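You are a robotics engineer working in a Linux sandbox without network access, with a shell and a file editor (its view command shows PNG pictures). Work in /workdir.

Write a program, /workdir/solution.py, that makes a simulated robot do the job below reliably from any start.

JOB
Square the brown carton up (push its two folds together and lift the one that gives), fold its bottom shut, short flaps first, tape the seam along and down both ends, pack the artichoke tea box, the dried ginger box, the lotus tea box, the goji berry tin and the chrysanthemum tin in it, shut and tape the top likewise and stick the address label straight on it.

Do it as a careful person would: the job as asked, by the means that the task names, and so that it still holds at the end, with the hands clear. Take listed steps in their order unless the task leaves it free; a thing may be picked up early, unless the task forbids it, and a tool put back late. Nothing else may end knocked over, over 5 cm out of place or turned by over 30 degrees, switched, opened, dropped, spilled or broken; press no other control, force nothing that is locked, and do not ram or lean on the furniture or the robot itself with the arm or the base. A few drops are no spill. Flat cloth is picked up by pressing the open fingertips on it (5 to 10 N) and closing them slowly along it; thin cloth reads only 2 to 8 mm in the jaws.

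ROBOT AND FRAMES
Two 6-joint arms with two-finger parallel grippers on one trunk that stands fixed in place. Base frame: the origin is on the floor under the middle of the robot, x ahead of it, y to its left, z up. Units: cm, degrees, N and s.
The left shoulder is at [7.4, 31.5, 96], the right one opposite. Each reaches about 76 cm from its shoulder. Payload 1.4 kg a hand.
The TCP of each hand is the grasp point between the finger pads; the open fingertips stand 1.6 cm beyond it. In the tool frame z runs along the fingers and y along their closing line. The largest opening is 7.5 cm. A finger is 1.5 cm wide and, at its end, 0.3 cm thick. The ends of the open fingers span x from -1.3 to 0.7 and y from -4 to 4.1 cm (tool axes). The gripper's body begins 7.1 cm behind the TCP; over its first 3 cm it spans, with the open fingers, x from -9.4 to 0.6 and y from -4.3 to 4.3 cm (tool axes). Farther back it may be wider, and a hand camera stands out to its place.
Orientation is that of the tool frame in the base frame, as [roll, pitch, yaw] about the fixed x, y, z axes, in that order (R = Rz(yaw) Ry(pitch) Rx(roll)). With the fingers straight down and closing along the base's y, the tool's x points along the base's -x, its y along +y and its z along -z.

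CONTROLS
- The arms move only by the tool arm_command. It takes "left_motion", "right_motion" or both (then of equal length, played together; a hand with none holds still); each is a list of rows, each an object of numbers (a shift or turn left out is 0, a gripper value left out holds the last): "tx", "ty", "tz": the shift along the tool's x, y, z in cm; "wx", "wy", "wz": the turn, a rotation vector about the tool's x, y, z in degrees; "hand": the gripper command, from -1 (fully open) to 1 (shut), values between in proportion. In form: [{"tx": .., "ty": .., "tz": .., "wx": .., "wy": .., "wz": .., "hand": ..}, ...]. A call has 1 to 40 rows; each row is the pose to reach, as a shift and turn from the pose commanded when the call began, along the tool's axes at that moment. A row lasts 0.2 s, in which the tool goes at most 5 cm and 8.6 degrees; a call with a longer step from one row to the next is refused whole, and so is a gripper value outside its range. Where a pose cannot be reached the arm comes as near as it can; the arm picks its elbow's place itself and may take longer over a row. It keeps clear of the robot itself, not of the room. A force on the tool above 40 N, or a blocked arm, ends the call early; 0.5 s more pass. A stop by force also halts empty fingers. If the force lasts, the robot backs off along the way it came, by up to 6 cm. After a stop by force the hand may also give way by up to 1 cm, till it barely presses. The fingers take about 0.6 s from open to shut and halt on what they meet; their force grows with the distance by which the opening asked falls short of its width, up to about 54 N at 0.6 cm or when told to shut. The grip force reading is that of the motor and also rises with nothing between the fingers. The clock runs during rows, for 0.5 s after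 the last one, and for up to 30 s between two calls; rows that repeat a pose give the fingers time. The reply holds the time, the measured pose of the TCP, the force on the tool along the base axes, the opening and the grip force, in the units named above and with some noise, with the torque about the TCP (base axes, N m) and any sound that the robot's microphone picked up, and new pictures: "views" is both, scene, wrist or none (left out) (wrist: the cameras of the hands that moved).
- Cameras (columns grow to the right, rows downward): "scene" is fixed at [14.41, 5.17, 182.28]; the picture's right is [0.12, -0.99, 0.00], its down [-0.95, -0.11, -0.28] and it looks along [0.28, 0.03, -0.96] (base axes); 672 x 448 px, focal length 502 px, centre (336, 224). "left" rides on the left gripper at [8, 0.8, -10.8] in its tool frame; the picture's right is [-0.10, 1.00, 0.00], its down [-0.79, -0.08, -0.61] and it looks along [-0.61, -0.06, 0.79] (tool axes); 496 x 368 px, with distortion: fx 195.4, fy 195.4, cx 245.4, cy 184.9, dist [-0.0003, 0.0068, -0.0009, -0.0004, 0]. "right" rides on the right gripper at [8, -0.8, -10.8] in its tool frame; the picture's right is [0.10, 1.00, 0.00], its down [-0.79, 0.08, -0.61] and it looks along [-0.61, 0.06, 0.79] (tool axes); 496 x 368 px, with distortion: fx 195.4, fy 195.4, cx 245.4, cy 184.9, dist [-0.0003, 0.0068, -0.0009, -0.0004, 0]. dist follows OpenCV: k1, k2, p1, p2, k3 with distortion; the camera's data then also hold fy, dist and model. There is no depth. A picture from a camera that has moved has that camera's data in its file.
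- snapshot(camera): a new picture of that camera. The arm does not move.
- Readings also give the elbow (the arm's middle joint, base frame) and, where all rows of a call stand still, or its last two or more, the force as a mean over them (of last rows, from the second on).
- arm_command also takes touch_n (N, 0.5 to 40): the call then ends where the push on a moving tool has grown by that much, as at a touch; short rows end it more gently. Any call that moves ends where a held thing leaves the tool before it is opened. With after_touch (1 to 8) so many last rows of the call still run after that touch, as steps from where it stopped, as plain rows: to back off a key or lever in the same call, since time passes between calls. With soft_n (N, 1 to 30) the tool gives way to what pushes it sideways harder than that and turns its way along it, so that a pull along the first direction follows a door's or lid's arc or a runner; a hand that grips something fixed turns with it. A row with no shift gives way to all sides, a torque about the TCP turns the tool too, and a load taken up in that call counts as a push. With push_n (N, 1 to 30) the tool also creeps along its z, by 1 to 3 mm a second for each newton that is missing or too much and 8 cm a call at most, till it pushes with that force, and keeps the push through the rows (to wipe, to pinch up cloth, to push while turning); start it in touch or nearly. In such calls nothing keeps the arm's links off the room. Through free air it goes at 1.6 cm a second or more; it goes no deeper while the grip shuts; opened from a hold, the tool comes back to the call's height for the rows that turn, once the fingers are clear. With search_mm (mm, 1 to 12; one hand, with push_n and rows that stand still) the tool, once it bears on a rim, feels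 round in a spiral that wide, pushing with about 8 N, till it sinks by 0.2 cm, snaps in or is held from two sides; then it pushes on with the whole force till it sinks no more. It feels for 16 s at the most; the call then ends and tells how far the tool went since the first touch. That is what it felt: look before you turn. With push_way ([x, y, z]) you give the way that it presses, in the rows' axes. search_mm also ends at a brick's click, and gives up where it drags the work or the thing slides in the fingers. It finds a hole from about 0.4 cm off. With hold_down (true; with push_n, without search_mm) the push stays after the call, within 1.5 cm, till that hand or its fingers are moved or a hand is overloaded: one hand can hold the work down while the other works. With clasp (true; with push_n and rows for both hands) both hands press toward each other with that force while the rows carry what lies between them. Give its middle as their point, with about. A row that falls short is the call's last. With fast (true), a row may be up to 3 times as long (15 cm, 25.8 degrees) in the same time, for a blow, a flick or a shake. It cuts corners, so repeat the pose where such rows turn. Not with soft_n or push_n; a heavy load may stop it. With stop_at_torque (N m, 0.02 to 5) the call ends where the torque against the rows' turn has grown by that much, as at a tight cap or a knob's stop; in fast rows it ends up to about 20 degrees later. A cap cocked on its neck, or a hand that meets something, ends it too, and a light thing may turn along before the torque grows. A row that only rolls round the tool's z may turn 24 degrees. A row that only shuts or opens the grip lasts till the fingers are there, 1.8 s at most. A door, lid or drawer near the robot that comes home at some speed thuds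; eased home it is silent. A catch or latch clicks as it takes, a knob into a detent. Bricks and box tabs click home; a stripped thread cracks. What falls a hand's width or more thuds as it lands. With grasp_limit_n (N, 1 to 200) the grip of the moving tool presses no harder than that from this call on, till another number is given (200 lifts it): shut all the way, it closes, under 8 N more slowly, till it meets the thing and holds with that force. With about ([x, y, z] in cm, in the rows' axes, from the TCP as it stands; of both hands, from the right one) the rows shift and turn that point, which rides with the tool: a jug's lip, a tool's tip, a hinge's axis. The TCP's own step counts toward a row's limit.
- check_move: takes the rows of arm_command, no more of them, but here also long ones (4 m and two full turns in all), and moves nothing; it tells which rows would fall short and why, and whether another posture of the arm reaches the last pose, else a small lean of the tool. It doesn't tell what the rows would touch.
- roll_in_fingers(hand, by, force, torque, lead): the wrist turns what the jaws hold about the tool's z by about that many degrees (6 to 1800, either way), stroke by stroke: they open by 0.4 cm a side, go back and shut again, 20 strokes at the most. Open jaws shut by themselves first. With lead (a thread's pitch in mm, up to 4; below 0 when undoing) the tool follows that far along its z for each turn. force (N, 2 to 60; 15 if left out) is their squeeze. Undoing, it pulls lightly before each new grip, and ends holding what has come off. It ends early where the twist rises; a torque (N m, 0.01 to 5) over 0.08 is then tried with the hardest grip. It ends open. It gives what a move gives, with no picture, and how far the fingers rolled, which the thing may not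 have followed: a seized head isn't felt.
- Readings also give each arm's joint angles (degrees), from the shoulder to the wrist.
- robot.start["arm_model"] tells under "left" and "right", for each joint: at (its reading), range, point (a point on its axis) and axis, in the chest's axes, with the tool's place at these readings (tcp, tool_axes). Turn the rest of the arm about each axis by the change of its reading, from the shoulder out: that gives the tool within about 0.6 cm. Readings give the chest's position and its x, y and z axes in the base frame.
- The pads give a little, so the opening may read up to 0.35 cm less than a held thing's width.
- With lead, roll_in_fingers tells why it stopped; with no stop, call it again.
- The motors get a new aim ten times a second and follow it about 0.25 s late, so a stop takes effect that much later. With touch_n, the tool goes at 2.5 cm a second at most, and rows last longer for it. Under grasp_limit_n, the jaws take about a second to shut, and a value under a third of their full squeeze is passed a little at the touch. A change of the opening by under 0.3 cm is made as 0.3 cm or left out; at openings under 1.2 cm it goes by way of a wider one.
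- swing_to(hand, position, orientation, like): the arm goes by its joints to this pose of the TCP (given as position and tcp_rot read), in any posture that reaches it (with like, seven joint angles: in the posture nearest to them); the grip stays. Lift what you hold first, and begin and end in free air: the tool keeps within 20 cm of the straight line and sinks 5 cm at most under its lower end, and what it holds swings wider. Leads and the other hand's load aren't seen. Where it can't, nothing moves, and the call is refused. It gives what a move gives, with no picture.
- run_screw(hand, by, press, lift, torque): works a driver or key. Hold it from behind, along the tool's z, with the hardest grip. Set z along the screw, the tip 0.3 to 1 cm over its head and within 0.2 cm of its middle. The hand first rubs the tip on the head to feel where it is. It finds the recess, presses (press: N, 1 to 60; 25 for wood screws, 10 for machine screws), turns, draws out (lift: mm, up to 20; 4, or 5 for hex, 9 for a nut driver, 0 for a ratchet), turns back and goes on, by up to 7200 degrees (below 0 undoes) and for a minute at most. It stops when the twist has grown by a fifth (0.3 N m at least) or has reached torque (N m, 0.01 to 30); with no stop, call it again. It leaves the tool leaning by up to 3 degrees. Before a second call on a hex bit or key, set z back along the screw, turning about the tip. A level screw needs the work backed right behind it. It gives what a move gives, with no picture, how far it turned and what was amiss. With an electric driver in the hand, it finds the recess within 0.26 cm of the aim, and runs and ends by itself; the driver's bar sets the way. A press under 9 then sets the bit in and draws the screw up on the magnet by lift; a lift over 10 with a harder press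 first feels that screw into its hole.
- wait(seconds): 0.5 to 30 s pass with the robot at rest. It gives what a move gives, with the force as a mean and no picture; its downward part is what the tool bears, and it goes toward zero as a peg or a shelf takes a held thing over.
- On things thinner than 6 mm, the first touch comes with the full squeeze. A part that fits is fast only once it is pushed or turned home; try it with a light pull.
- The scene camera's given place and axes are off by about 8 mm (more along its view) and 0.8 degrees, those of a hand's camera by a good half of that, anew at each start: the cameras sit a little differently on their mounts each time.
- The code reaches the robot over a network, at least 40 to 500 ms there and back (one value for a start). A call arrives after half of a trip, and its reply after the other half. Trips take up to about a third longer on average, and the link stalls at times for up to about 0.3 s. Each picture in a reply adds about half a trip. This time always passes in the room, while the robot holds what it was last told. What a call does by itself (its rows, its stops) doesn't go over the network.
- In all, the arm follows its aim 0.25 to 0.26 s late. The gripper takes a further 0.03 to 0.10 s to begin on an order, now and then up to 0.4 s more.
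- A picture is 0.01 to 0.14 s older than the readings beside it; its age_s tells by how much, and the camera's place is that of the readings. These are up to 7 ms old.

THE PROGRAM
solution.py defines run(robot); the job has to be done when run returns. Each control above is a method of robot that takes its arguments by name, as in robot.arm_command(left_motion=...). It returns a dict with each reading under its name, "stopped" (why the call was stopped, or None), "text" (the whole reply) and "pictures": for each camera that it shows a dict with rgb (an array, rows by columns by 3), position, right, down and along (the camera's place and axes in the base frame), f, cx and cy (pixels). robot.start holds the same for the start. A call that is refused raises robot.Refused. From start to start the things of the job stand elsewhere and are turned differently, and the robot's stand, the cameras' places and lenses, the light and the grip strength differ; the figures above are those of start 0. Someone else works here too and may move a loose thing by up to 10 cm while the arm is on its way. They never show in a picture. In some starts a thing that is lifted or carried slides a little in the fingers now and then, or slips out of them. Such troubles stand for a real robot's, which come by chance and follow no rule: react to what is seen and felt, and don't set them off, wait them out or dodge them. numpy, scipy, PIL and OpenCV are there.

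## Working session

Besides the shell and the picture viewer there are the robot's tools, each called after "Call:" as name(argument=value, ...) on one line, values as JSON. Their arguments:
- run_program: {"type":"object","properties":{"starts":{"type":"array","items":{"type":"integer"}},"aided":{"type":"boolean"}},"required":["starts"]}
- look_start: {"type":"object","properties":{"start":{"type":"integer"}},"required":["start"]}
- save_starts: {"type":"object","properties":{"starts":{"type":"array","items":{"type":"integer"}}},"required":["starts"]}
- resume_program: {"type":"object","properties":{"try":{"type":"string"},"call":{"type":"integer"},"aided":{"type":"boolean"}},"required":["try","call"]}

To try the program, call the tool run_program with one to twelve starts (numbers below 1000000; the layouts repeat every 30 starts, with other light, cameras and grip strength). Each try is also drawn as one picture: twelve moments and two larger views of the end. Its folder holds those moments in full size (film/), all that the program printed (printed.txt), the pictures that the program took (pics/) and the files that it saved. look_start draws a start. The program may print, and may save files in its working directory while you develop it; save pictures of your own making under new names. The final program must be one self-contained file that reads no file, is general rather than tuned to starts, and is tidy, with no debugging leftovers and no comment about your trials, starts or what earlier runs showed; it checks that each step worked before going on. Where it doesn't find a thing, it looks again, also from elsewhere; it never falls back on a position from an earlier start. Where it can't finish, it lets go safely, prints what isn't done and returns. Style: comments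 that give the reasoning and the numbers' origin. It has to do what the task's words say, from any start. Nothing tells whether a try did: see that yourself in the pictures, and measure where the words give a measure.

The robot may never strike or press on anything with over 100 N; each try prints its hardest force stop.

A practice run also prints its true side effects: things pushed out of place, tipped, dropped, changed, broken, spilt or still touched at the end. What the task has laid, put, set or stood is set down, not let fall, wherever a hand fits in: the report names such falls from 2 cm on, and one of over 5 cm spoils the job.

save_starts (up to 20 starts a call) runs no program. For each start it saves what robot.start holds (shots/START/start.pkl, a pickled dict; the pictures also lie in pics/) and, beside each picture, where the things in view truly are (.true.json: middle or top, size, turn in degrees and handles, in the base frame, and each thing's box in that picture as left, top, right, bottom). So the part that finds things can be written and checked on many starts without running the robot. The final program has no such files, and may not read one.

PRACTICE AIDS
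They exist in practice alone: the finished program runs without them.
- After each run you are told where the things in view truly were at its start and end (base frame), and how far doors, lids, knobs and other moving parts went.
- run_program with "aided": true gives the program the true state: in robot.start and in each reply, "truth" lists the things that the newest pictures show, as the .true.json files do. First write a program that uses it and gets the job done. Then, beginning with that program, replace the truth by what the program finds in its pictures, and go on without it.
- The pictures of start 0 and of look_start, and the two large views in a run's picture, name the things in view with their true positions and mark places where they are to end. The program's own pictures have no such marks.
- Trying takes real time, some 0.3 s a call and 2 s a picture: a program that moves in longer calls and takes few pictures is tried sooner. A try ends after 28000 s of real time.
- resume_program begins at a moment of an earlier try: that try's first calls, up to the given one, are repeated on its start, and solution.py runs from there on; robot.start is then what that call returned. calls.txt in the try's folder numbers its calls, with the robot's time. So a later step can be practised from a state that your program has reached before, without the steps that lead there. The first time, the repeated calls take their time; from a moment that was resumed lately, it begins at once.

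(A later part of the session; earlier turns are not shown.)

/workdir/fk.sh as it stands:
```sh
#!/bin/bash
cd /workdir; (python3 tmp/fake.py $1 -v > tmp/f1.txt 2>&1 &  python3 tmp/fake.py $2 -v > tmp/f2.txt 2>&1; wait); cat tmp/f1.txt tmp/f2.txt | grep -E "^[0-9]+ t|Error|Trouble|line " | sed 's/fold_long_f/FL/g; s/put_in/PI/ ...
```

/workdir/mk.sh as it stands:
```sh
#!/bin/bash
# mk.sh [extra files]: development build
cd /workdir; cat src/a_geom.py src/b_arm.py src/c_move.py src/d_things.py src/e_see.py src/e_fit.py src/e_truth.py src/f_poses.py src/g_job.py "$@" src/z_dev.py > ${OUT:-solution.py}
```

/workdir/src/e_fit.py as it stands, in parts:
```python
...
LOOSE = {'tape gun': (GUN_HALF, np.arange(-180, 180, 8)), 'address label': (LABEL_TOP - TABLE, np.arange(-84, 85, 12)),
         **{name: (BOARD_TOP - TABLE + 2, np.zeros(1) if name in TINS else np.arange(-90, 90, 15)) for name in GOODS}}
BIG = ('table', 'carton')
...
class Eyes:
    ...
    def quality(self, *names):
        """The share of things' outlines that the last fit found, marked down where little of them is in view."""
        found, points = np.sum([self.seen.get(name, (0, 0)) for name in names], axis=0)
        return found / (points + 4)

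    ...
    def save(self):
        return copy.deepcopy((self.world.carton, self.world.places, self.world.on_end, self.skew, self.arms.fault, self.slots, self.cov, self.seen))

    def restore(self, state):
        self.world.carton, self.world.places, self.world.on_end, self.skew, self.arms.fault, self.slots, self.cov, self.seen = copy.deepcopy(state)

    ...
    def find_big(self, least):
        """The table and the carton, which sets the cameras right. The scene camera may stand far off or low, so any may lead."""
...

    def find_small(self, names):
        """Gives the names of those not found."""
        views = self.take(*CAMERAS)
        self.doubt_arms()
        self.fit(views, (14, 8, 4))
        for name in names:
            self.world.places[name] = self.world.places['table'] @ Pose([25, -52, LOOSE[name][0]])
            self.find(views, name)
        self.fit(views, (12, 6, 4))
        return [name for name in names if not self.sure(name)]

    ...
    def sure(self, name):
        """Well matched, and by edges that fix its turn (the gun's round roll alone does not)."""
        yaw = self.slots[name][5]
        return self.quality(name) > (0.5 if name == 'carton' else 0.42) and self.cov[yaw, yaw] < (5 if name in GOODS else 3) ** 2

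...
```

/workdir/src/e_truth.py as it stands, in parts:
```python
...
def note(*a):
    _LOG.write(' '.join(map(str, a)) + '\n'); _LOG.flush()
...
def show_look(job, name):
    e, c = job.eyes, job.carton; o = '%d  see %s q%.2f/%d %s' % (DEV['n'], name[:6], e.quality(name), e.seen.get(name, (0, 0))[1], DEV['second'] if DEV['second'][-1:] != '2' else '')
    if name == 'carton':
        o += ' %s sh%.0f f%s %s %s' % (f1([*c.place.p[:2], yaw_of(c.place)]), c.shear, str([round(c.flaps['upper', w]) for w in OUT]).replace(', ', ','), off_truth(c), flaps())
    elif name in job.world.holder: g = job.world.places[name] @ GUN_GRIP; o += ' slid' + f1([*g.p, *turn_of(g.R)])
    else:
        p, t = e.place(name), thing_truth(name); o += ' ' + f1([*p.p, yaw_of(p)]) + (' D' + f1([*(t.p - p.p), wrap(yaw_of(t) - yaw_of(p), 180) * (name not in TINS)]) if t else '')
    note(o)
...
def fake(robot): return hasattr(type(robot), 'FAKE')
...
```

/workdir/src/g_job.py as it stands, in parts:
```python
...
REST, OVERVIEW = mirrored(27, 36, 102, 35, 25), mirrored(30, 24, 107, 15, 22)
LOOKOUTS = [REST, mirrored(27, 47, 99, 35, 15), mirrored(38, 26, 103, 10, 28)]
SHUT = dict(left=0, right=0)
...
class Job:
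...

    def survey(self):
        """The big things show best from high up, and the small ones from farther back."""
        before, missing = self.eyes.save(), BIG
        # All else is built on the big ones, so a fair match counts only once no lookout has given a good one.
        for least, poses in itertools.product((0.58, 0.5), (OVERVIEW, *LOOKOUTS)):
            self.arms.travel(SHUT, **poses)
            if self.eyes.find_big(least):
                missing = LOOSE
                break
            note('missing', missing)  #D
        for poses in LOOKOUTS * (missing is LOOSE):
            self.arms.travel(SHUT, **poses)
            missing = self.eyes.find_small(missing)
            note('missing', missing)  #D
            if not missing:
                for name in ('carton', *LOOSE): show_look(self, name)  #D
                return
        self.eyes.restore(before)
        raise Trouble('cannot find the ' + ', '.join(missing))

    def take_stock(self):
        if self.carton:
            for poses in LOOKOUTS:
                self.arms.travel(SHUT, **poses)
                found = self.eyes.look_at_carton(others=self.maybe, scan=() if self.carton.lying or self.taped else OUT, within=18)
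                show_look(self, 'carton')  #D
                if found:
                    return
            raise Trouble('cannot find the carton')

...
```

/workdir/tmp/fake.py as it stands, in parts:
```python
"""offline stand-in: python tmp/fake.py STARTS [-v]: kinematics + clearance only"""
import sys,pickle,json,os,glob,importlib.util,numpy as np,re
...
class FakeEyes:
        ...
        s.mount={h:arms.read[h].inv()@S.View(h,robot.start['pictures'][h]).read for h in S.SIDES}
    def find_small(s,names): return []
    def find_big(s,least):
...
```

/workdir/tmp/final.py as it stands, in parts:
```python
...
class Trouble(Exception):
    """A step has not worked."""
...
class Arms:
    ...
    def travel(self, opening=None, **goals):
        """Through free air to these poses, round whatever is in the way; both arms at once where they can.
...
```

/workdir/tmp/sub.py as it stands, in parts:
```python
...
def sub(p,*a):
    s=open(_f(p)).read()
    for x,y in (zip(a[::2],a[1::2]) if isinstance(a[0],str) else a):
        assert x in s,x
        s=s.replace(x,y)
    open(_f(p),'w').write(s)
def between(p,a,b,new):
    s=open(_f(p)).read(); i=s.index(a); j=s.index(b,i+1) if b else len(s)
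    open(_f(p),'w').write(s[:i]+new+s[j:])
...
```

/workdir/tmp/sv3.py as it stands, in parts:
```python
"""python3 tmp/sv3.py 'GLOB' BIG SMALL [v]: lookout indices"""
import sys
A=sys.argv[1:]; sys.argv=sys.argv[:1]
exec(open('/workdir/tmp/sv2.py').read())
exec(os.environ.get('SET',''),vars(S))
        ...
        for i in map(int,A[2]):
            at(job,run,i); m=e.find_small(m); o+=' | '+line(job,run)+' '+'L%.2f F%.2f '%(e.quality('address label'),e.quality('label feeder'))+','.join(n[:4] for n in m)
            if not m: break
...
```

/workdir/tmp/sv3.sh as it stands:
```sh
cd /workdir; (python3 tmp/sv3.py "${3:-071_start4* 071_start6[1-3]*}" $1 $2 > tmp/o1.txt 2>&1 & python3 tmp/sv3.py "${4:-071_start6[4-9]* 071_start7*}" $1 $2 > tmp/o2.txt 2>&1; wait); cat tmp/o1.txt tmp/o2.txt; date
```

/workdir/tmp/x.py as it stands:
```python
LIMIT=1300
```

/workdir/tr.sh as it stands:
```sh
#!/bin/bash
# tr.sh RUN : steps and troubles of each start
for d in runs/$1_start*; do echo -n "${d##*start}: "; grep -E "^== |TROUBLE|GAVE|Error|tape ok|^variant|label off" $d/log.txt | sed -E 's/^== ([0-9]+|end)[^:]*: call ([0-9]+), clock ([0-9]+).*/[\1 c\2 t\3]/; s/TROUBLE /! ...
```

```bash
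cd /workdir; python3 - <<'P'
import sys; sys.path.insert(0,'/workdir/tmp')
from sub import *
sub('e_fit.py','def find_small(self, names):','def find_small(self, names, least):',
"return [name for name in names if not self.sure(name)]","return [name for name in names if not self.sure(name) or self.quality(name) < least]")
between('g_job.py','    def survey(self):','    def take_stock','''    def survey(self):
        """The big things show best from high up, and the small ones from farther back.
        A wrong fit may match fairly, so a fair match counts only once no lookout has given a good one."""
        before, missing, matches = self.eyes.save(), BIG, (0.58, 0.48)
        for least, poses in itertools.product(matches, (OVERVIEW, *LOOKOUTS)):
            self.arms.travel(SHUT, **poses)
            if self.eyes.find_big(least):
                missing = LOOSE
                break
            note('missing', missing)  #D
        for least, poses in itertools.product(matches, LOOKOUTS * (missing is LOOSE)):
            self.arms.travel(SHUT, **poses)
            missing = self.eyes.find_small(missing, least)
            note('missing', missing)  #D
            if not missing:
                for name in ('carton', *LOOSE): show_look(self, name)  #D
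                return
        self.eyes.restore(before)
        raise Trouble('cannot find the ' + ', '.join(missing))

''')
sub('tmp/sv3.py',"e.find_small(m)","e.find_small(m,.58)","+'L%.2f F%.2f '%(e.quality('address label'),e.quality('label feeder'))","+' '.join('%.2f'%e.quality(n) for n in LOOSE)+' '")
sub('tmp/fake.py','def find_small(s,names)','def find_small(s,names,least)')
P
./mk.sh tmp/x.py; bash tmp/sv3.sh 4012 012;  bash tmp/sv3.sh 0 0 '062_*' '063_*' | cut -d'|' -f1,3
```

```text
498   | 0.73 0.76 d0.3/1 b0.1/0 | 0.66 0.74 d0.5/1 b0.1/0 0.82 0.87 0.67 0.74 0.87 0.86 0.75   7s
613   | 0.80 0.86 d0.7/0 b0.3/-0 | 0.83 0.82 d0.4/0 b0.1/0 0.87 0.85 0.78 0.86 0.86 0.89 0.88   7s
625   | 0.83 0.74 d1.1/0 b0.4/-0 | 0.79 0.73 d1.2/1 b0.3/0 0.87 0.88 0.79 0.81 0.87 0.88 0.83   5s
628   | 0.85 0.77 d0.3/0 b0.3/0 | 0.70 0.69 d0.7/2 b0.3/1 0.77 0.77 0.66 0.68 0.82 0.76 0.74   7s
632   | 0.83 0.77 d0.1/0 b0.2/-0 | 0.84 0.77 d0.9/2 b0.2/-0 0.86 0.88 0.84 0.74 0.86 0.80 0.82   4s
633   | 0.79 0.80 d0.3/0 b0.2/-0 | 0.77 0.73 d0.4/0 b0.1/0 0.85 0.83 0.88 0.78 0.91 0.88 0.83   5s
667   | 0.85 0.77 d0.3/0 b0.1/-0 | 0.87 0.74 d0.6/0 b0.1/-0 0.80 0.93 0.76 0.78 0.82 0.84 0.86   5s
672   | 0.81 0.75 d0.8/1 b0.2/-0 | 0.67 0.71 d1.1/1 b0.2/-0 0.82 0.76 0.75 0.66 0.84 0.79 0.69   8s
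676   | 0.87 0.78 d0.6/0 b1.2/-1 | 0.70 0.72 d0.9/0 b1.0/-1 0.79 0.78 0.78 0.78 0.84 0.80 0.79   5s
682   | 0.75 0.76 d0.2/0 b0.1/-0 | 0.78 0.76 d0.7/0 b0.1/0 0.73 0.87 0.71 0.76 0.87 0.85 0.87   5s
696   | 0.77 0.76 d0.5/1 b0.2/0 | 0.73 0.77 d0.7/1 b0.3/-0 0.80 0.85 0.70 0.83 0.87 0.82 0.81   9s
727   | 0.80 0.78 d0.1/0 b0.2/0 | 0.82 0.73 d0.6/0 b0.1/0 0.52 0.92 0.75 0.78 0.82 0.83 0.75 tape | 0.79 0.70 d0.6/0 b0.1/-0 0.76 0.90 0.67 0.58 0.78 0.69 0.79   6s
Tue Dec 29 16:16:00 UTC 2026
104   | 0.78 0.75 d0.4/0 b0.5/-3 0.89 0.91 0.82 0.84 0.87 0.86 0.90   6s
189   | 0.80 0.81 d1.1/0 b1.5/-1 0.88 0.88 0.87 0.86 0.89 0.84 0.84   5s
423   | 0.92 0.79 d0.4/0 b0.0/-0 0.89 0.90 0.74 0.86 0.90 0.71 0.86   5s
451   | 0.90 0.83 d0.4/0 b1.4/-7 0.87 0.91 0.80 0.84 0.89 0.88 0.87   4s
452   | 0.93 0.75 d0.2/1 b0.1/0 0.88 0.91 0.89 0.80 0.92 0.81 0.88   4s
455   | 0.91 0.78 d1.0/0 b3.1/2 0.88 0.90 0.85 0.85 0.88 0.87 0.88   4s
457   | 0.92 0.81 d0.2/0 b0.0/0 0.87 0.93 0.87 0.84 0.85 0.85 0.88   5s
458   | 0.77 0.74 d0.5/0 b0.9/0 0.87 0.90 0.75 0.87 0.87 0.86 0.87   10s
460   | 0.79 0.77 d1.1/1 b0.8/-0 0.89 0.88 0.88 0.82 0.91 0.76 0.85   6s
462   
464   | 0.79 0.79 d0.6/0 b0.6/-3 0.89 0.87 0.85 0.82 0.89 0.84 0.88   5s
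_78   | 0.77 0.78 d1.1/0 b0.1/-0 0.87 0.89 0.83 0.80 0.84 0.78 0.82   6s
468   | 0.76 0.76 d0.9/0 b0.1/0 0.84 0.90 0.82 0.88 0.88 0.83 0.87   6s
480   | 0.80 0.74 d1.1/0 b1.1/-1 0.87 0.86 0.74 0.86 0.83 0.84 0.89   6s
492   | 0.81 0.73 d1.1/0 b0.0/-0 0.89 0.90 0.84 0.86 0.88 0.86 0.89   11s
493   | 0.89 0.79 d0.8/0 b0.1/0 0.87 0.91 0.84 0.82 0.87 0.88 0.89   4s
494   | 0.81 0.82 d0.4/0 b0.5/-3 0.88 0.91 0.84 0.84 0.90 0.77 0.88   5s
496   | 0.78 0.78 d1.3/0 b0.1/-0 0.87 0.90 0.80 0.90 0.90 0.88 0.90   6s
498   | 0.66 0.63 d0.4/3 b0.1/0 0.82 0.87 0.75 0.82 0.83 0.80 0.78   10s
499   | 0.73 0.79 d0.7/0 b0.8/0 0.89 0.89 0.90 0.88 0.92 0.88 0.86   5s
508   | 0.80 0.79 d0.9/1 b0.1/0 0.87 0.89 0.84 0.89 0.89 0.80 0.89   5s
509   | 0.80 0.78 d1.0/0 b0.8/-0 0.87 0.90 0.78 0.82 0.89 0.84 0.86   5s
528   | 0.81 0.79 d1.0/0 b0.0/-0 0.89 0.90 0.85 0.87 0.89 0.86 0.88   6s
_78   | 0.76 0.79 d1.1/0 b0.1/0 0.86 0.90 0.82 0.81 0.85 0.80 0.87   6s
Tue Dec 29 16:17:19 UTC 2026
```

```bash
cd /workdir; sed -i 's/BIG, (0.58, 0.48)/BIG, (0.6, 0.48)/' src/g_job.py; ./tr.sh 072 | grep -E "^676|^633"; ./mk.sh tmp/x.py; ./fk.sh 7:8 19:20 120; rm -rf old/src_073; cp -r src old/src_073
```

```text
633: [2 c43 t62] [3 c58 t84] [4 c149 t196] [5 c196 t294] [6 c208 t316] [7 c223 t340] [8 c244 t372] [9 c266 t402] [10 c288 t443] [11 c310 t475] [12 c331 t508] [13 c392 t597] [14 c439 t694] [15 c460 t728] label off 0.5 crooked 0.2 True [end c474 t760] 
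676: !carton is not as expected [2 c57 t117] [3 c72 t146] [4 c164 t316] [5 c211 t442] [6 c223 t470] [7 c238 t501] [8 c260 t545] [9 c292 t607] [10 c314 t657] [11 c336 t700] [12 c358 t745] [13 c419 t862] [14 c466 t983] [15 c487 t1027] label off 0.1 crooked 0.0 True [end c508 t1083] 
7 t786 E 0.2 0.7 0.8 1.0 1.4 0.8 1.0 G 4.2, 4.9 0.7 2.0 1.0 2.2 1.6 4.2, 4.9 2.6 approachT:r.24x84x5=0.2 PF:l.11x11x6=-0
19 t779 E 2.7 3.0 0.8 1.0 1.8 0.8 1.0 G 4.7, 6.2 0.8 1.7 1.1 2.0 1.7 4.7, 6.2 2.9 run_gun:arms=0.9 brace:arms=0.9 reach_
```

Call:
run_program(starts=[727,628,757,751,754,763,771,767,756,769,768,752], aided=true)

```text
start 727: the program ran to its end; ended at 930 s after 584 calls; force stops 0; side effects: none; picture: runs/073_start727/film.png
truly, at the start (base frame, cm): brown carton middle [31.1, 0.5, 74.2], turned -84.0 degrees; artichoke tea box middle [55.0, 31.5, 76.8], turned -90.0 degrees; brown carton inside top [26.6, 0.0, 81.8], turned -84.0 degrees; dried ginger box middle [47.6, 31.5, 76.8], turned -90.0 degrees; lotus tea box middle [40.2, 31.5, 76.8], turned -90.0 degrees; goji berry tin middle [52.8, 20.7, 76.8], turned -90.0 degrees; chrysanthemum tin middle [42.8, 20.7, 76.8], turned -90.0 degrees; address label middle [41.8, -35.3, 81.5], turned -66.0 degrees; brown carton front bottom flap middle [22.2, -0.5, 74.2], turned to 0.0 degrees (shut 90.0, open 0.0); brown carton left bottom flap middle [22.3, 3.1, 74.8], turned to 0.0 degrees (shut 90.0, open 0.0); brown carton left wall middle [30.7, 4.0, 74.8], turned to 2.0 degrees (shut 90.0, open 0.0); brown carton back wall middle [32.6, -14.4, 75.1], turned to 178.0 degrees (shut 90.0, open 0.0); brown carton back bottom flap middle [23.8, -15.4, 75.1], turned to 0.0 degrees (shut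 90.0, open 0.0); brown carton front top flap middle [39.9, 1.4, 74.2], turned to 0.0 degrees (shut 90.0, open 0.0); brown carton left top flap middle [39.2, 4.9, 74.8], turned to 0.0 degrees (shut 90.0, open 0.0); brown carton right bottom flap middle [24.6, -18.8, 74.4], turned to -0.0 degrees (shut 90.0, open 0.0)
truly, at the end (base frame, cm): brown carton middle [45.7, -1.5, 79.2], turned -114.0 degrees; address label middle [41.9, 0.6, 84.6], turned -23.0 degrees; red tape gun middle [29.3, 29.4, 76.9], turned -90.0 degrees; label feeder middle [44.2, -34.3, 77.7], turned -66.0 degrees; herb order board middle [47.8, 26.5, 74.4], turned -90.0 degrees; brown carton left top flap middle [41.7, 8.7, 83.9], turned to 89.9 degrees (shut 90.0, open 0.0); brown carton left wall middle [43.4, 12.1, 79.2], turned to 92.4 degrees (shut 90.0, open 0.0); brown carton right wall middle [34.2, -8.2, 79.2], turned to 92.4 degrees (shut 90.0, open 0.0); brown carton right top flap middle [35.9, -4.8, 83.9], turned to 89.9 degrees (shut 90.0, open 0.0); brown carton back top flap middle [35.5, 3.8, 84.3], turned to 90.2 degrees (shut 90.0, open 0.0); brown carton back wall middle [32.0, 5.4, 79.2], turned to 87.6 degrees (shut 90.0, open 0.0); water cooler cool paddle middle [54.4, 59.5, 80.1], turned to -0.0 degrees (shut 0.0, open 22.0); brown carton front top flap middle [42.2, 0.1, 84.3], turned to 90.3 degrees (shut 90.0, open 0.0)
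truly, parts that move: brown carton front bottom flap turns from 90 (shut) to 0 (open) degrees: 0 at the start, 0 to 90.3 on the way, 90 at the end; brown carton left bottom flap turns from 90 (shut) to 0 (open) degrees: 0 at the start, 0 to 129.7 on the way, 89.7 at the end; brown carton left wall turns from 90 (shut) to 0 (open) degrees: 2 at the start, 2 to 124.1 on the way, 92.4 at the end; brown carton back wall turns from 90 (shut) to 0 (open) degrees: 178 at the start, 45 to 178 on the way, 87.6 at the end; brown carton back bottom flap turns from 90 (shut) to 0 (open) degrees: 0 at the start, -20.4 to 90.3 on the way, 90 at the end; brown carton front top flap turns from 90 (shut) to 0 (open) degrees: 0 at the start, -17 to 90.3 on the way, 90.3 at the end; brown carton left top flap turns from 90 (shut) to 0 (open) degrees: 0 at the start, -2.9 to 127.2 on the way, 89.9 at the end; brown carton right bottom flap turns from 90 (shut) to 0 (open) degrees: -0 at the start, -0.3 to 129.4 on the way, 89.7 at the end

start 628: the program ran to its end; ended at 924 s after 513 calls; force stops 0; side effects: none; picture: runs/073_start628/film.png
truly, at the start (base frame, cm): brown carton middle [46.8, 1.0, 74.2], turned -90.0 degrees; artichoke tea box middle [65.0, 31.5, 76.8], turned -90.0 degrees; brown carton inside top [42.3, 1.0, 81.8], turned -90.0 degrees; dried ginger box middle [57.6, 31.5, 76.8], turned -90.0 degrees; lotus tea box middle [50.2, 31.5, 76.8], turned -90.0 degrees; goji berry tin middle [62.8, 20.7, 76.8], turned -90.0 degrees; chrysanthemum tin middle [52.8, 20.7, 76.8], turned -90.0 degrees; address label middle [57.7, -31.5, 81.5], turned -90.0 degrees; brown carton right bottom flap middle [38.3, -17.5, 74.4], turned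 to -0.0 degrees (shut 90.0, open 0.0); brown carton back bottom flap middle [37.9, -14.0, 75.1], turned to 0.0 degrees (shut 90.0, open 0.0); label feeder middle [60.3, -31.5, 77.7], turned -90.0 degrees; brown carton back wall middle [46.8, -14.0, 75.1], turned to 178.0 degrees (shut 90.0, open 0.0); red tape gun middle [39.3, 29.0, 76.9], turned -90.0 degrees; water cooler cool paddle middle [64.4, 59.5, 80.1], turned to -0.0 degrees (shut 0.0, open 22.0); water cooler cold paddle middle [64.4, 70.5, 80.1], turned to -0.0 degrees (shut 0.0, open 22.0); brown carton back top flap middle [55.7, -14.0, 75.1], turned to 0.0 degrees (shut 90.0, open 0.0)
truly, at the end (base frame, cm): brown carton middle [48.5, -4.2, 79.2], turned -123.0 degrees; address label middle [45.2, -0.5, 84.5], turned -32.0 degrees; red tape gun middle [38.8, 29.5, 76.9], turned -90.0 degrees; brown carton right wall middle [36.1, -9.0, 79.2], turned to 92.4 degrees (shut 90.0, open 0.0); brown carton right top flap middle [38.4, -5.9, 83.9], turned to 90.0 degrees (shut 90.0, open 0.0); label feeder middle [60.3, -31.5, 77.7], turned -90.0 degrees; brown carton front top flap middle [45.3, -2.1, 84.3], turned to 90.3 degrees (shut 90.0, open 0.0); brown carton back wall middle [36.0, 4.8, 79.2], turned to 87.6 degrees (shut 90.0, open 0.0); brown carton back top flap middle [39.2, 2.7, 84.3], turned to 90.2 degrees (shut 90.0, open 0.0); brown carton left top flap middle [46.2, 6.6, 83.9], turned to 90.0 degrees (shut 90.0, open 0.0); brown carton left wall middle [48.4, 9.7, 79.2], turned to 92.4 degrees (shut 90.0, open 0.0); herb order board middle [57.8, 26.5, 74.4], turned -90.0 degrees
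truly, parts that move: brown carton right bottom flap turns from 90 (shut) to 0 (open) degrees: -0 at the start, -0.1 to 129.8 on the way, 89.7 at the end; brown carton back bottom flap turns from 90 (shut) to 0 (open) degrees: 0 at the start, -21 to 90.3 on the way, 90.2 at the end; brown carton back wall turns from 90 (shut) to 0 (open) degrees: 178 at the start, 45 to 178 on the way, 87.6 at the end; water cooler cool paddle turns from 0 (shut) to 22 (open) degrees: -0 at the start, -0 to -0 on the way, -0 at the end; water cooler cold paddle turns from 0 (shut) to 22 (open) degrees: -0 at the start, -0 to -0 on the way, -0 at the end; brown carton back top flap turns from 90 (shut) to 0 (open) degrees: 0 at the start, -1.3 to 90.3 on the way, 90.2 at the end; brown carton left bottom flap turns from 90 (shut) to 0 (open) degrees: 0 at the start, -1.6 to 120.2 on the way, 89.7 at the end; brown carton front bottom flap turns from 90 (shut) to 0 (open) degrees: 0 at the start, 0 to 90.3 on the way, 90 at the end

start 757: the program ran to its end; ended at 1137 s after 686 calls; force stops 0; side effects: none; picture: runs/073_start757/film.png
truly, at the start (base frame, cm): brown carton middle [31.1, 0.5, 74.2], turned -84.0 degrees; artichoke tea box middle [55.0, 31.5, 76.8], turned -90.0 degrees; brown carton inside top [26.6, 0.0, 81.8], turned -84.0 degrees; dried ginger box middle [47.6, 31.5, 76.8], turned -90.0 degrees; lotus tea box middle [40.2, 31.5, 76.8], turned -90.0 degrees; goji berry tin middle [52.8, 20.7, 76.8], turned -90.0 degrees; chrysanthemum tin middle [42.8, 20.7, 76.8], turned -90.0 degrees; address label middle [41.8, -35.3, 81.5], turned -66.0 degrees; red tape gun middle [28.5, 29.1, 76.9], turned -89.0 degrees; brown carton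 back bottom flap middle [23.8, -15.4, 75.1], turned to 0.0 degrees (shut 90.0, open 0.0); brown carton back wall middle [32.6, -14.4, 75.1], turned to 178.0 degrees (shut 90.0, open 0.0); brown carton front bottom flap middle [22.2, -0.5, 74.2], turned to 0.0 degrees (shut 90.0, open 0.0); brown carton left bottom flap middle [22.3, 3.1, 74.8], turned to 0.0 degrees (shut 90.0, open 0.0); brown carton left wall middle [30.7, 4.0, 74.8], turned to 2.0 degrees (shut 90.0, open 0.0); brown carton right bottom flap middle [24.6, -18.8, 74.4], turned to -0.0 degrees (shut 90.0, open 0.0); brown carton right wall middle [33.0, -17.9, 74.4], turned to 2.0 degrees (shut 90.0, open 0.0)
truly, at the end (base frame, cm): brown carton middle [47.9, -0.9, 79.2], turned -105.0 degrees; address label middle [41.8, -35.3, 81.5], turned -66.0 degrees; red tape gun middle [28.6, 28.4, 76.9], turned -86.0 degrees; label feeder middle [44.2, -34.3, 77.7], turned -66.0 degrees; herb order board middle [47.8, 26.5, 74.4], turned -90.0 degrees; brown carton right wall middle [37.6, -9.3, 79.2], turned to 92.4 degrees (shut 90.0, open 0.0); brown carton right top flap middle [38.8, -5.7, 83.9], turned to 90.0 degrees (shut 90.0, open 0.0); brown carton back top flap middle [36.9, 2.8, 84.3], turned to 90.3 degrees (shut 90.0, open 0.0); brown carton back wall middle [33.3, 3.8, 79.2], turned to 87.6 degrees (shut 90.0, open 0.0); water cooler cool paddle middle [54.4, 59.5, 80.1], turned to -0.0 degrees (shut 0.0, open 22.0); brown carton front top flap middle [44.2, 0.1, 84.3], turned to 90.3 degrees (shut 90.0, open 0.0)
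truly, parts that move: brown carton back bottom flap turns from 90 (shut) to 0 (open) degrees: 0 at the start, -20.9 to 90.3 on the way, 90 at the end; brown carton back wall turns from 90 (shut) to 0 (open) degrees: 178 at the start, 45 to 178 on the way, 87.6 at the end; brown carton front bottom flap turns from 90 (shut) to 0 (open) degrees: 0 at the start, -1.6 to 90.3 on the way, 90 at the end; brown carton left bottom flap turns from 90 (shut) to 0 (open) degrees: 0 at the start, 0 to 126.7 on the way, 89.7 at the end; brown carton left wall turns from 90 (shut) to 0 (open) degrees: 2 at the start, 2 to 92.5 on the way, 92.4 at the end; brown carton right bottom flap turns from 90 (shut) to 0 (open) degrees: -0 at the start, -1.2 to 128.7 on the way, 89.7 at the end; brown carton right wall turns from 90 (shut) to 0 (open) degrees: 2 at the start, 2 to 135 on the way, 92.4 at the end; brown carton right top flap turns from 90 (shut) to 0 (open) degrees: -0 at the start, -2.3 to 129 on the way, 90 at the end

start 751: the program ran to its end; ended at 810 s after 495 calls; force stops 0; side effects: none; picture: runs/073_start751/film.png
truly, at the start (base frame, cm): brown carton middle [36.8, 4.4, 74.2], turned -75.0 degrees; artichoke tea box middle [60.1, 35.8, 76.8], turned -89.0 degrees; brown carton inside top [32.5, 3.2, 81.8], turned -75.0 degrees; dried ginger box middle [52.7, 35.6, 76.8], turned -89.0 degrees; lotus tea box middle [45.3, 35.5, 76.8], turned -89.0 degrees; goji berry tin middle [58.2, 25.0, 76.8], turned -89.0 degrees; chrysanthemum tin middle [48.2, 24.7, 76.8], turned -89.0 degrees; address label middle [47.1, -29.7, 81.5], turned -127.0 degrees; red tape gun middle [34.3, 34.0, 76.9], turned -90.0 degrees; label feeder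 middle [49.2, -31.3, 77.7], turned -127.0 degrees; brown carton right bottom flap middle [33.5, -15.7, 74.4], turned to -0.0 degrees (shut 90.0, open 0.0); herb order board middle [53.0, 30.7, 74.4], turned -89.0 degrees; brown carton back bottom flap middle [32.2, -12.4, 75.1], turned to 0.0 degrees (shut 90.0, open 0.0); brown carton left wall middle [35.9, 7.7, 74.8], turned to 2.0 degrees (shut 90.0, open 0.0); brown carton left top flap middle [44.1, 10.0, 74.8], turned to 0.0 degrees (shut 90.0, open 0.0); brown carton right wall middle [41.7, -13.5, 74.4], turned to 2.0 degrees (shut 90.0, open 0.0)
truly, at the end (base frame, cm): brown carton middle [47.2, 1.0, 79.2], turned -119.0 degrees; address label middle [44.2, 4.0, 84.5], turned -32.0 degrees; red tape gun middle [34.7, 34.1, 76.9], turned -89.0 degrees; label feeder middle [49.2, -31.3, 77.7], turned -127.0 degrees; brown carton left top flap middle [44.1, 11.5, 83.9], turned to 90.0 degrees (shut 90.0, open 0.0); brown carton back top flap middle [37.4, 7.1, 84.3], turned to 90.2 degrees (shut 90.0, open 0.0); brown carton back wall middle [34.1, 9.0, 79.2], turned to 87.9 degrees (shut 90.0, open 0.0); brown carton left wall middle [46.1, 14.7, 79.2], turned to 92.1 degrees (shut 90.0, open 0.0); herb order board middle [53.0, 30.7, 74.4], turned -89.0 degrees; brown carton right wall middle [35.1, -4.8, 79.2], turned to 92.1 degrees (shut 90.0, open 0.0); brown carton right top flap middle [37.1, -1.5, 83.9], turned to 90.0 degrees (shut 90.0, open 0.0); brown carton front top flap middle [43.8, 2.9, 84.3], turned to 90.3 degrees (shut 90.0, open 0.0)
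truly, parts that move: brown carton right bottom flap turns from 90 (shut) to 0 (open) degrees: -0 at the start, -0 to 129.4 on the way, 89.8 at the end; brown carton back bottom flap turns from 90 (shut) to 0 (open) degrees: 0 at the start, -23.8 to 90.3 on the way, 90 at the end; brown carton left wall turns from 90 (shut) to 0 (open) degrees: 2 at the start, 2 to 118.8 on the way, 92.1 at the end; brown carton left top flap turns from 90 (shut) to 0 (open) degrees: 0 at the start, -1.5 to 127.1 on the way, 90 at the end; brown carton right wall turns from 90 (shut) to 0 (open) degrees: 2 at the start, 2 to 135 on the way, 92.1 at the end; brown carton back wall turns from 90 (shut) to 0 (open) degrees: 178 at the start, 45 to 178 on the way, 87.9 at the end; brown carton left bottom flap turns from 90 (shut) to 0 (open) degrees: 0 at the start, 0 to 132.3 on the way, 89.7 at the end; brown carton front bottom flap turns from 90 (shut) to 0 (open) degrees: 0 at the start, -1.5 to 90.3 on the way, 90 at the end

start 754: the program ran to its end; ended at 772 s after 485 calls; force stops 0; side effects: none; picture: runs/073_start754/film.png
truly, at the start (base frame, cm): brown carton middle [33.2, 0.4, 74.2], turned -82.0 degrees; artichoke tea box middle [55.2, 30.5, 76.8], turned -88.0 degrees; brown carton inside top [28.8, -0.2, 81.8], turned -82.0 degrees; dried ginger box middle [47.8, 30.3, 76.8], turned -88.0 degrees; lotus tea box middle [40.4, 30.1, 76.8], turned -88.0 degrees; goji berry tin middle [53.3, 19.7, 76.8], turned -88.0 degrees; chrysanthemum tin middle [43.3, 19.4, 76.8], turned -88.0 degrees; address label middle [46.9, -31.6, 81.5], turned -98.0 degrees; brown carton front bottom flap middle [24.4, -0.8, 74.2], turned to 0.0 degrees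 (shut 90.0, open 0.0); brown carton left bottom flap middle [24.3, 2.7, 74.8], turned to 0.0 degrees (shut 90.0, open 0.0); brown carton left wall middle [32.7, 3.9, 74.8], turned to 2.0 degrees (shut 90.0, open 0.0); brown carton back bottom flap middle [26.5, -15.7, 75.1], turned to 0.0 degrees (shut 90.0, open 0.0); brown carton back wall middle [35.3, -14.4, 75.1], turned to 178.0 degrees (shut 90.0, open 0.0); brown carton front top flap middle [42.0, 1.6, 74.2], turned to 0.0 degrees (shut 90.0, open 0.0); brown carton left top flap middle [41.1, 5.1, 74.8], turned to 0.0 degrees (shut 90.0, open 0.0); brown carton back top flap middle [44.1, -13.2, 75.1], turned to 0.0 degrees (shut 90.0, open 0.0)
truly, at the end (base frame, cm): brown carton middle [44.5, -1.8, 79.2], turned -119.0 degrees; address label middle [41.0, 0.8, 84.5], turned -30.0 degrees; red tape gun middle [29.1, 28.8, 76.9], turned -89.0 degrees; label feeder middle [49.4, -32.0, 77.7], turned -98.0 degrees; brown carton right wall middle [32.4, -7.9, 79.2], turned to 90.0 degrees (shut 90.0, open 0.0); brown carton left top flap middle [41.3, 8.3, 83.9], turned to 89.9 degrees (shut 90.0, open 0.0); brown carton right top flap middle [34.3, -4.6, 83.9], turned to 89.9 degrees (shut 90.0, open 0.0); herb order board middle [48.2, 25.4, 74.4], turned -89.0 degrees; brown carton left wall middle [43.1, 11.7, 79.2], turned to 90.0 degrees (shut 90.0, open 0.0); brown carton back top flap middle [34.4, 3.7, 84.3], turned to 90.2 degrees (shut 90.0, open 0.0); brown carton back wall middle [31.0, 5.6, 79.2], turned to 90.0 degrees (shut 90.0, open 0.0); brown carton front top flap middle [41.2, 0.0, 84.3], turned to 90.2 degrees (shut 90.0, open 0.0); water cooler cool paddle middle [54.4, 59.5, 80.1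], turned to -0.0 degrees (shut 0.0, open 22.0)
truly, parts that move: brown carton front bottom flap turns from 90 (shut) to 0 (open) degrees: 0 at the start, -0.9 to 90.3 on the way, 90 at the end; brown carton left bottom flap turns from 90 (shut) to 0 (open) degrees: 0 at the start, 0 to 127.2 on the way, 89.7 at the end; brown carton left wall turns from 90 (shut) to 0 (open) degrees: 2 at the start, 2 to 123.7 on the way, 90 at the end; brown carton back bottom flap turns from 90 (shut) to 0 (open) degrees: 0 at the start, -20.5 to 90.3 on the way, 90 at the end; brown carton back wall turns from 90 (shut) to 0 (open) degrees: 178 at the start, 45 to 178 on the way, 90 at the end; brown carton front top flap turns from 90 (shut) to 0 (open) degrees: 0 at the start, -17.7 to 90.3 on the way, 90.2 at the end; brown carton left top flap turns from 90 (shut) to 0 (open) degrees: 0 at the start, -2.5 to 123.3 on the way, 89.9 at the end; brown carton back top flap turns from 90 (shut) to 0 (open) degrees: 0 at the start, -1.2 to 90.3 on the way, 90.2 at the end

start 763: the program ran to its end; ended at 749 s after 490 calls; force stops 0; side effects: none; picture: runs/073_start763/film.png
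truly, at the start (base frame, cm): brown carton middle [31.6, 4.8, 74.2], turned -83.0 degrees; artichoke tea box middle [55.3, 35.0, 76.8], turned -91.0 degrees; brown carton inside top [27.2, 4.2, 81.8], turned -83.0 degrees; dried ginger box middle [47.9, 35.1, 76.8], turned -91.0 degrees; lotus tea box middle [40.5, 35.2, 76.8], turned -91.0 degrees; goji berry tin middle [52.9, 24.3, 76.8], turned -91.0 degrees; chrysanthemum tin middle [42.9, 24.4, 76.8], turned -91.0 degrees; address label middle [45.8, -30.6, 81.5], turned -83.0 degrees; brown carton front bottom flap middle [22.8, 3.7, 74.2], turned to 0.0 degrees (shut 90.0, open 0.0); brown carton left bottom flap middle [22.7, 7.2, 74.8], turned to 0.0 degrees (shut 90.0, open 0.0); brown carton left wall middle [31.2, 8.3, 74.8], turned to 2.0 degrees (shut 90.0, open 0.0); brown carton back bottom flap middle [24.7, -11.2, 75.1], turned to 0.0 degrees (shut 90.0, open 0.0); brown carton back wall middle [33.5, -10.1, 75.1], turned to 178.0 degrees (shut 90.0, open 0.0); brown carton front top flap middle [40.4, 5.9, 74.2], turned to 0.0 degrees (shut 90.0, open 0.0); brown carton left top flap middle [39.6, 9.4, 74.8], turned to 0.0 degrees (shut 90.0, open 0.0); brown carton back top flap middle [42.3, -8.9, 75.1], turned to 0.0 degrees (shut 90.0, open 0.0)
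truly, at the end (base frame, cm): brown carton middle [44.9, 2.7, 79.2], turned -115.0 degrees; address label middle [40.8, 4.9, 84.5], turned -24.0 degrees; red tape gun middle [29.8, 34.1, 76.9], turned -89.0 degrees; brown carton left top flap middle [41.0, 12.9, 83.9], turned to 90.0 degrees (shut 90.0, open 0.0); label feeder middle [48.4, -30.3, 77.7], turned -83.0 degrees; brown carton back top flap middle [34.7, 8.1, 84.3], turned to 90.2 degrees (shut 90.0, open 0.0); brown carton left wall middle [42.8, 16.3, 79.2], turned to 92.4 degrees (shut 90.0, open 0.0); brown carton back wall middle [31.2, 9.7, 79.2], turned to 87.6 degrees (shut 90.0, open 0.0); herb order board middle [48.0, 30.1, 74.4], turned -91.0 degrees; brown carton front top flap middle [41.4, 4.3, 84.3], turned to 90.3 degrees (shut 90.0, open 0.0); brown carton right wall middle [33.3, -3.9, 79.2], turned to 92.4 degrees (shut 90.0, open 0.0); brown carton right top flap middle [35.1, -0.6, 83.9], turned to 90.0 degrees (shut 90.0, open 0.0)
truly, parts that move: brown carton front bottom flap turns from 90 (shut) to 0 (open) degrees: 0 at the start, 0 to 90.3 on the way, 90 at the end; brown carton left bottom flap turns from 90 (shut) to 0 (open) degrees: 0 at the start, 0 to 132.4 on the way, 89.7 at the end; brown carton left wall turns from 90 (shut) to 0 (open) degrees: 2 at the start, 2 to 112.1 on the way, 92.4 at the end; brown carton back bottom flap turns from 90 (shut) to 0 (open) degrees: 0 at the start, -21.2 to 90.3 on the way, 90 at the end; brown carton back wall turns from 90 (shut) to 0 (open) degrees: 178 at the start, 45 to 178 on the way, 87.6 at the end; brown carton front top flap turns from 90 (shut) to 0 (open) degrees: 0 at the start, -18.3 to 90.3 on the way, 90.3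 at the end; brown carton left top flap turns from 90 (shut) to 0 (open) degrees: 0 at the start, -3.3 to 129.4 on the way, 90 at the end; brown carton back top flap turns from 90 (shut) to 0 (open) degrees: 0 at the start, 0 to 90.3 on the way, 90.2 at the end

start 771: the program ran to its end; ended at 829 s after 480 calls; force stops 0; side effects: none; picture: runs/073_start771/film.png
truly, at the start (base frame, cm): brown carton middle [36.4, 4.1, 74.2], turned -84.0 degrees; artichoke tea box middle [55.0, 36.5, 76.8], turned -90.0 degrees; brown carton inside top [32.0, 3.7, 81.8], turned -84.0 degrees; dried ginger box middle [47.6, 36.5, 76.8], turned -90.0 degrees; lotus tea box middle [40.2, 36.5, 76.8], turned -90.0 degrees; goji berry tin middle [52.8, 25.7, 76.8], turned -90.0 degrees; chrysanthemum tin middle [42.8, 25.7, 76.8], turned -90.0 degrees; address label middle [44.5, -27.7, 81.5], turned -93.0 degrees; red tape gun middle [29.3, 34.0, 76.9], turned -90.0 degrees; label feeder middle [47.1, -27.8, 77.7], turned -93.0 degrees; brown carton right bottom flap middle [29.8, -15.2, 74.4], turned to -0.0 degrees (shut 90.0, open 0.0); brown carton right wall middle [38.2, -14.3, 74.4], turned to 2.0 degrees (shut 90.0, open 0.0); herb order board middle [47.8, 31.5, 74.4], turned -90.0 degrees; brown carton back bottom flap middle [29.1, -11.7, 75.1], turned to 0.0 degrees (shut 90.0, open 0.0); brown carton back wall middle [37.9, -10.8, 75.1], turned to 178.0 degrees (shut 90.0, open 0.0); brown carton left bottom flap middle [27.6, 6.8, 74.8], turned to 0.0 degrees (shut 90.0, open 0.0)
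truly, at the end (base frame, cm): brown carton middle [45.1, 0.3, 79.2], turned -115.0 degrees; address label middle [41.3, 3.0, 84.5], turned -26.0 degrees; red tape gun middle [29.9, 34.7, 76.9], turned -89.0 degrees; label feeder middle [47.1, -27.8, 77.7], turned -93.0 degrees; brown carton left top flap middle [41.2, 10.6, 83.9], turned to 90.0 degrees (shut 90.0, open 0.0); herb order board middle [47.8, 31.5, 74.4], turned -90.0 degrees; brown carton left wall middle [43.0, 14.0, 79.2], turned to 92.4 degrees (shut 90.0, open 0.0); brown carton back top flap middle [34.9, 5.7, 84.3], turned to 90.2 degrees (shut 90.0, open 0.0); brown carton back wall middle [31.5, 7.3, 79.2], turned to 87.6 degrees (shut 90.0, open 0.0); brown carton right wall middle [33.6, -6.3, 79.2], turned to 92.4 degrees (shut 90.0, open 0.0); brown carton right top flap middle [35.3, -3.0, 83.9], turned to 90.0 degrees (shut 90.0, open 0.0); brown carton front top flap middle [41.7, 1.9, 84.3], turned to 90.3 degrees (shut 90.0, open 0.0); brown carton back bottom flap middle [34.9, 5.7, 74.2], turned to 90.0 degrees (shut 90.0, open 0.0)
truly, parts that move: brown carton right bottom flap turns from 90 (shut) to 0 (open) degrees: -0 at the start, -3.3 to 129.3 on the way, 89.7 at the end; brown carton right wall turns from 90 (shut) to 0 (open) degrees: 2 at the start, 2 to 135 on the way, 92.4 at the end; brown carton back bottom flap turns from 90 (shut) to 0 (open) degrees: 0 at the start, -20.5 to 90.3 on the way, 90 at the end; brown carton back wall turns from 90 (shut) to 0 (open) degrees: 178 at the start, 45 to 178 on the way, 87.6 at the end; brown carton left bottom flap turns from 90 (shut) to 0 (open) degrees: 0 at the start, 0 to 128.6 on the way, 89.7 at the end; brown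 carton left wall turns from 90 (shut) to 0 (open) degrees: 2 at the start, 2 to 114.4 on the way, 92.4 at the end; brown carton left top flap turns from 90 (shut) to 0 (open) degrees: 0 at the start, -3.9 to 126.3 on the way, 90 at the end; brown carton back top flap turns from 90 (shut) to 0 (open) degrees: 0 at the start, -1.7 to 90.3 on the way, 90.2 at the end

start 767: the program ran to its end; ended at 826 s after 519 calls; force stops 0; side effects: none; picture: runs/073_start767/film.png
truly, at the start (base frame, cm): brown carton middle [41.7, -3.1, 74.2], turned -88.0 degrees; artichoke tea box middle [60.0, 26.5, 76.8], turned -90.0 degrees; brown carton inside top [37.3, -3.2, 81.8], turned -88.0 degrees; dried ginger box middle [52.6, 26.5, 76.8], turned -90.0 degrees; lotus tea box middle [45.2, 26.5, 76.8], turned -90.0 degrees; goji berry tin middle [57.8, 15.7, 76.8], turned -90.0 degrees; chrysanthemum tin middle [47.8, 15.7, 76.8], turned -90.0 degrees; address label middle [45.3, -36.8, 81.5], turned -85.0 degrees; red tape gun middle [34.3, 25.3, 76.9], turned -90.0 degrees; brown carton back bottom flap middle [33.5, -18.4, 75.1], turned to 0.0 degrees (shut 90.0, open 0.0); brown carton front bottom flap middle [32.9, -3.4, 74.2], turned to 0.0 degrees (shut 90.0, open 0.0); brown carton left bottom flap middle [33.1, 0.1, 74.8], turned to 0.0 degrees (shut 90.0, open 0.0); brown carton back wall middle [42.3, -18.0, 75.1], turned to 178.0 degrees (shut 90.0, open 0.0); brown carton left wall middle [41.6, 0.4, 74.8], turned to 2.0 degrees (shut 90.0, open 0.0); herb order board middle [52.8, 21.5, 74.4], turned -90.0 degrees; brown carton back top flap middle [51.2, -17.7, 75.1], turned to 0.0 degrees (shut 90.0, open 0.0)
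truly, at the end (base frame, cm): brown carton middle [47.0, -9.9, 79.2], turned -134.0 degrees; address label middle [43.8, -6.2, 84.5], turned -44.0 degrees; red tape gun middle [35.1, 25.3, 76.9], turned -89.0 degrees; label feeder middle [47.9, -36.6, 77.7], turned -85.0 degrees; brown carton right top flap middle [36.7, -9.7, 83.9], turned to 90.0 degrees (shut 90.0, open 0.0); brown carton right wall middle [33.9, -12.3, 79.2], turned to 92.4 degrees (shut 90.0, open 0.0); brown carton front top flap middle [44.2, -7.2, 84.3], turned to 90.3 degrees (shut 90.0, open 0.0); herb order board middle [52.8, 21.5, 74.4], turned -90.0 degrees; brown carton back top flap middle [39.2, -1.4, 84.3], turned to 90.2 degrees (shut 90.0, open 0.0); brown carton back wall middle [36.4, 1.3, 79.2], turned to 87.6 degrees (shut 90.0, open 0.0); water cooler cool paddle middle [59.4, 54.5, 80.1], turned to -0.0 degrees (shut 0.0, open 22.0); brown carton left top flap middle [46.7, 1.1, 83.9], turned to 90.0 degrees (shut 90.0, open 0.0); brown carton left wall middle [49.5, 3.7, 79.2], turned to 92.4 degrees (shut 90.0, open 0.0)
truly, parts that move: brown carton back bottom flap turns from 90 (shut) to 0 (open) degrees: 0 at the start, -21.6 to 90.3 on the way, 90 at the end; brown carton front bottom flap turns from 90 (shut) to 0 (open) degrees: 0 at the start, -0.2 to 90.3 on the way, 90 at the end; brown carton left bottom flap turns from 90 (shut) to 0 (open) degrees: 0 at the start, 0 to 130.1 on the way, 89.7 at the end; brown carton back wall turns from 90 (shut) to 0 (open) degrees: 178 at the start, 45 to 178 on the way, 87.6 at the end; brown carton left wall turns from 90 (shut) to 0 (open) degrees: 2 at the start, 2 to 113.9 on the way, 92.4 at the end; brown carton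 back top flap turns from 90 (shut) to 0 (open) degrees: 0 at the start, -0.5 to 90.3 on the way, 90.2 at the end; water cooler cool paddle turns from 0 (shut) to 22 (open) degrees: -0 at the start, -0 to -0 on the way, -0 at the end; brown carton right bottom flap turns from 90 (shut) to 0 (open) degrees: -0 at the start, -0 to 133.7 on the way, 89.7 at the end

start 756: the program ran to its end; ended at 734 s after 449 calls; force stops 0; side effects: none; picture: runs/073_start756/film.png
truly, at the start (base frame, cm): brown carton middle [35.6, 7.3, 74.2], turned -83.0 degrees; artichoke tea box middle [55.0, 41.5, 76.8], turned -90.0 degrees; brown carton inside top [31.1, 6.8, 81.8], turned -83.0 degrees; dried ginger box middle [47.6, 41.5, 76.8], turned -90.0 degrees; lotus tea box middle [40.2, 41.5, 76.8], turned -90.0 degrees; goji berry tin middle [52.8, 30.7, 76.8], turned -90.0 degrees; chrysanthemum tin middle [42.8, 30.7, 76.8], turned -90.0 degrees; address label middle [45.5, -26.2, 81.5], turned -78.0 degrees; red tape gun middle [28.6, 40.5, 76.9], turned -91.0 degrees; label feeder middle [48.1, -25.6, 77.7], turned -78.0 degrees; brown carton right bottom flap middle [29.3, -12.1, 74.4], turned to -0.0 degrees (shut 90.0, open 0.0); brown carton right wall middle [37.7, -11.1, 74.4], turned to 2.0 degrees (shut 90.0, open 0.0); herb order board middle [47.8, 36.5, 74.4], turned -90.0 degrees; brown carton back bottom flap middle [28.5, -8.6, 75.1], turned to 0.0 degrees (shut 90.0, open 0.0); brown carton back wall middle [37.3, -7.6, 75.1], turned to 178.0 degrees (shut 90.0, open 0.0); brown carton left wall middle [35.2, 10.8, 74.8], turned to 2.0 degrees (shut 90.0, open 0.0)
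truly, at the end (base frame, cm): brown carton middle [45.5, 6.0, 79.2], turned -113.0 degrees; address label middle [41.3, 8.0, 84.6], turned -22.0 degrees; red tape gun middle [29.6, 40.8, 76.9], turned -91.0 degrees; brown carton left top flap middle [41.2, 16.1, 83.9], turned to 90.0 degrees (shut 90.0, open 0.0); brown carton back top flap middle [35.1, 11.0, 84.3], turned to 90.2 degrees (shut 90.0, open 0.0); brown carton left wall middle [42.8, 19.6, 79.2], turned to 92.4 degrees (shut 90.0, open 0.0); brown carton back wall middle [31.5, 12.5, 79.2], turned to 87.6 degrees (shut 90.0, open 0.0); herb order board middle [47.8, 36.5, 74.4], turned -90.0 degrees; label feeder middle [48.1, -25.6, 77.7], turned -78.0 degrees; brown carton front top flap middle [41.9, 7.5, 84.3], turned to 90.3 degrees (shut 90.0, open 0.0); brown carton right top flap middle [35.8, 2.4, 83.9], turned to 90.0 degrees (shut 90.0, open 0.0); brown carton right wall middle [34.2, -1.1, 79.2], turned to 92.4 degrees (shut 90.0, open 0.0)
truly, parts that move: brown carton right bottom flap turns from 90 (shut) to 0 (open) degrees: -0 at the start, -0 to 132.6 on the way, 89.7 at the end; brown carton right wall turns from 90 (shut) to 0 (open) degrees: 2 at the start, 2 to 135 on the way, 92.4 at the end; brown carton back bottom flap turns from 90 (shut) to 0 (open) degrees: 0 at the start, -20.2 to 90.3 on the way, 90 at the end; brown carton back wall turns from 90 (shut) to 0 (open) degrees: 178 at the start, 45 to 178 on the way, 87.6 at the end; brown carton left wall turns from 90 (shut) to 0 (open) degrees: 2 at the start, 2 to 123.8 on the way, 92.4 at the end; brown carton left bottom flap turns from 90 (shut) to 0 (open) degrees: 0 at the start, 0 to 128.3 on the way, 89.7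 at the end; brown carton left top flap turns from 90 (shut) to 0 (open) degrees: 0 at the start, -3.5 to 126.3 on the way, 90 at the end; brown carton back top flap turns from 90 (shut) to 0 (open) degrees: 0 at the start, -0.6 to 90.3 on the way, 90.2 at the end

start 769: the program ran to its end; ended at 1003 s after 509 calls; force stops 0; side effects: none; picture: runs/073_start769/film.png
truly, at the start (base frame, cm): brown carton middle [41.6, -0.1, 74.2], turned -81.0 degrees; artichoke tea box middle [65.1, 30.6, 76.8], turned -88.0 degrees; brown carton inside top [37.2, -0.7, 81.8], turned -81.0 degrees; dried ginger box middle [57.7, 30.4, 76.8], turned -88.0 degrees; lotus tea box middle [50.4, 30.1, 76.8], turned -88.0 degrees; goji berry tin middle [63.3, 19.8, 76.8], turned -88.0 degrees; chrysanthemum tin middle [53.3, 19.4, 76.8], turned -88.0 degrees; address label middle [52.9, -33.4, 81.5], turned -113.0 degrees; red tape gun middle [38.8, 30.2, 76.9], turned -91.0 degrees; brown carton left bottom flap middle [32.7, 2.1, 74.8], turned to 0.0 degrees (shut 90.0, open 0.0); brown carton left wall middle [41.1, 3.4, 74.8], turned to 2.0 degrees (shut 90.0, open 0.0); brown carton right bottom flap middle [36.1, -19.6, 74.4], turned to -0.0 degrees (shut 90.0, open 0.0); label feeder middle [55.3, -34.5, 77.7], turned -113.0 degrees; brown carton front bottom flap middle [32.8, -1.4, 74.2], turned to 0.0 degrees (shut 90.0, open 0.0); brown carton back bottom flap middle [35.1, -16.2, 75.1], turned to 0.0 degrees (shut 90.0, open 0.0); brown carton left top flap middle [49.5, 4.7, 74.8], turned to 0.0 degrees (shut 90.0, open 0.0)
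truly, at the end (base frame, cm): brown carton middle [47.7, -2.3, 79.2], turned -124.0 degrees; address label middle [44.4, 0.6, 84.5], turned -35.0 degrees; red tape gun middle [39.1, 30.7, 76.9], turned -89.0 degrees; label feeder middle [55.3, -34.5, 77.7], turned -113.0 degrees; brown carton right wall middle [35.2, -7.0, 79.2], turned to 92.4 degrees (shut 90.0, open 0.0); brown carton right top flap middle [37.5, -3.9, 83.9], turned to 90.0 degrees (shut 90.0, open 0.0); brown carton back top flap middle [38.5, 4.7, 84.3], turned to 90.2 degrees (shut 90.0, open 0.0); brown carton back wall middle [35.3, 6.9, 79.2], turned to 87.6 degrees (shut 90.0, open 0.0); brown carton left top flap middle [45.5, 8.5, 83.9], turned to 90.0 degrees (shut 90.0, open 0.0); brown carton left wall middle [47.8, 11.6, 79.2], turned to 92.4 degrees (shut 90.0, open 0.0); brown carton front top flap middle [44.5, -0.1, 84.3], turned to 90.3 degrees (shut 90.0, open 0.0); herb order board middle [58.2, 25.4, 74.4], turned -88.0 degrees
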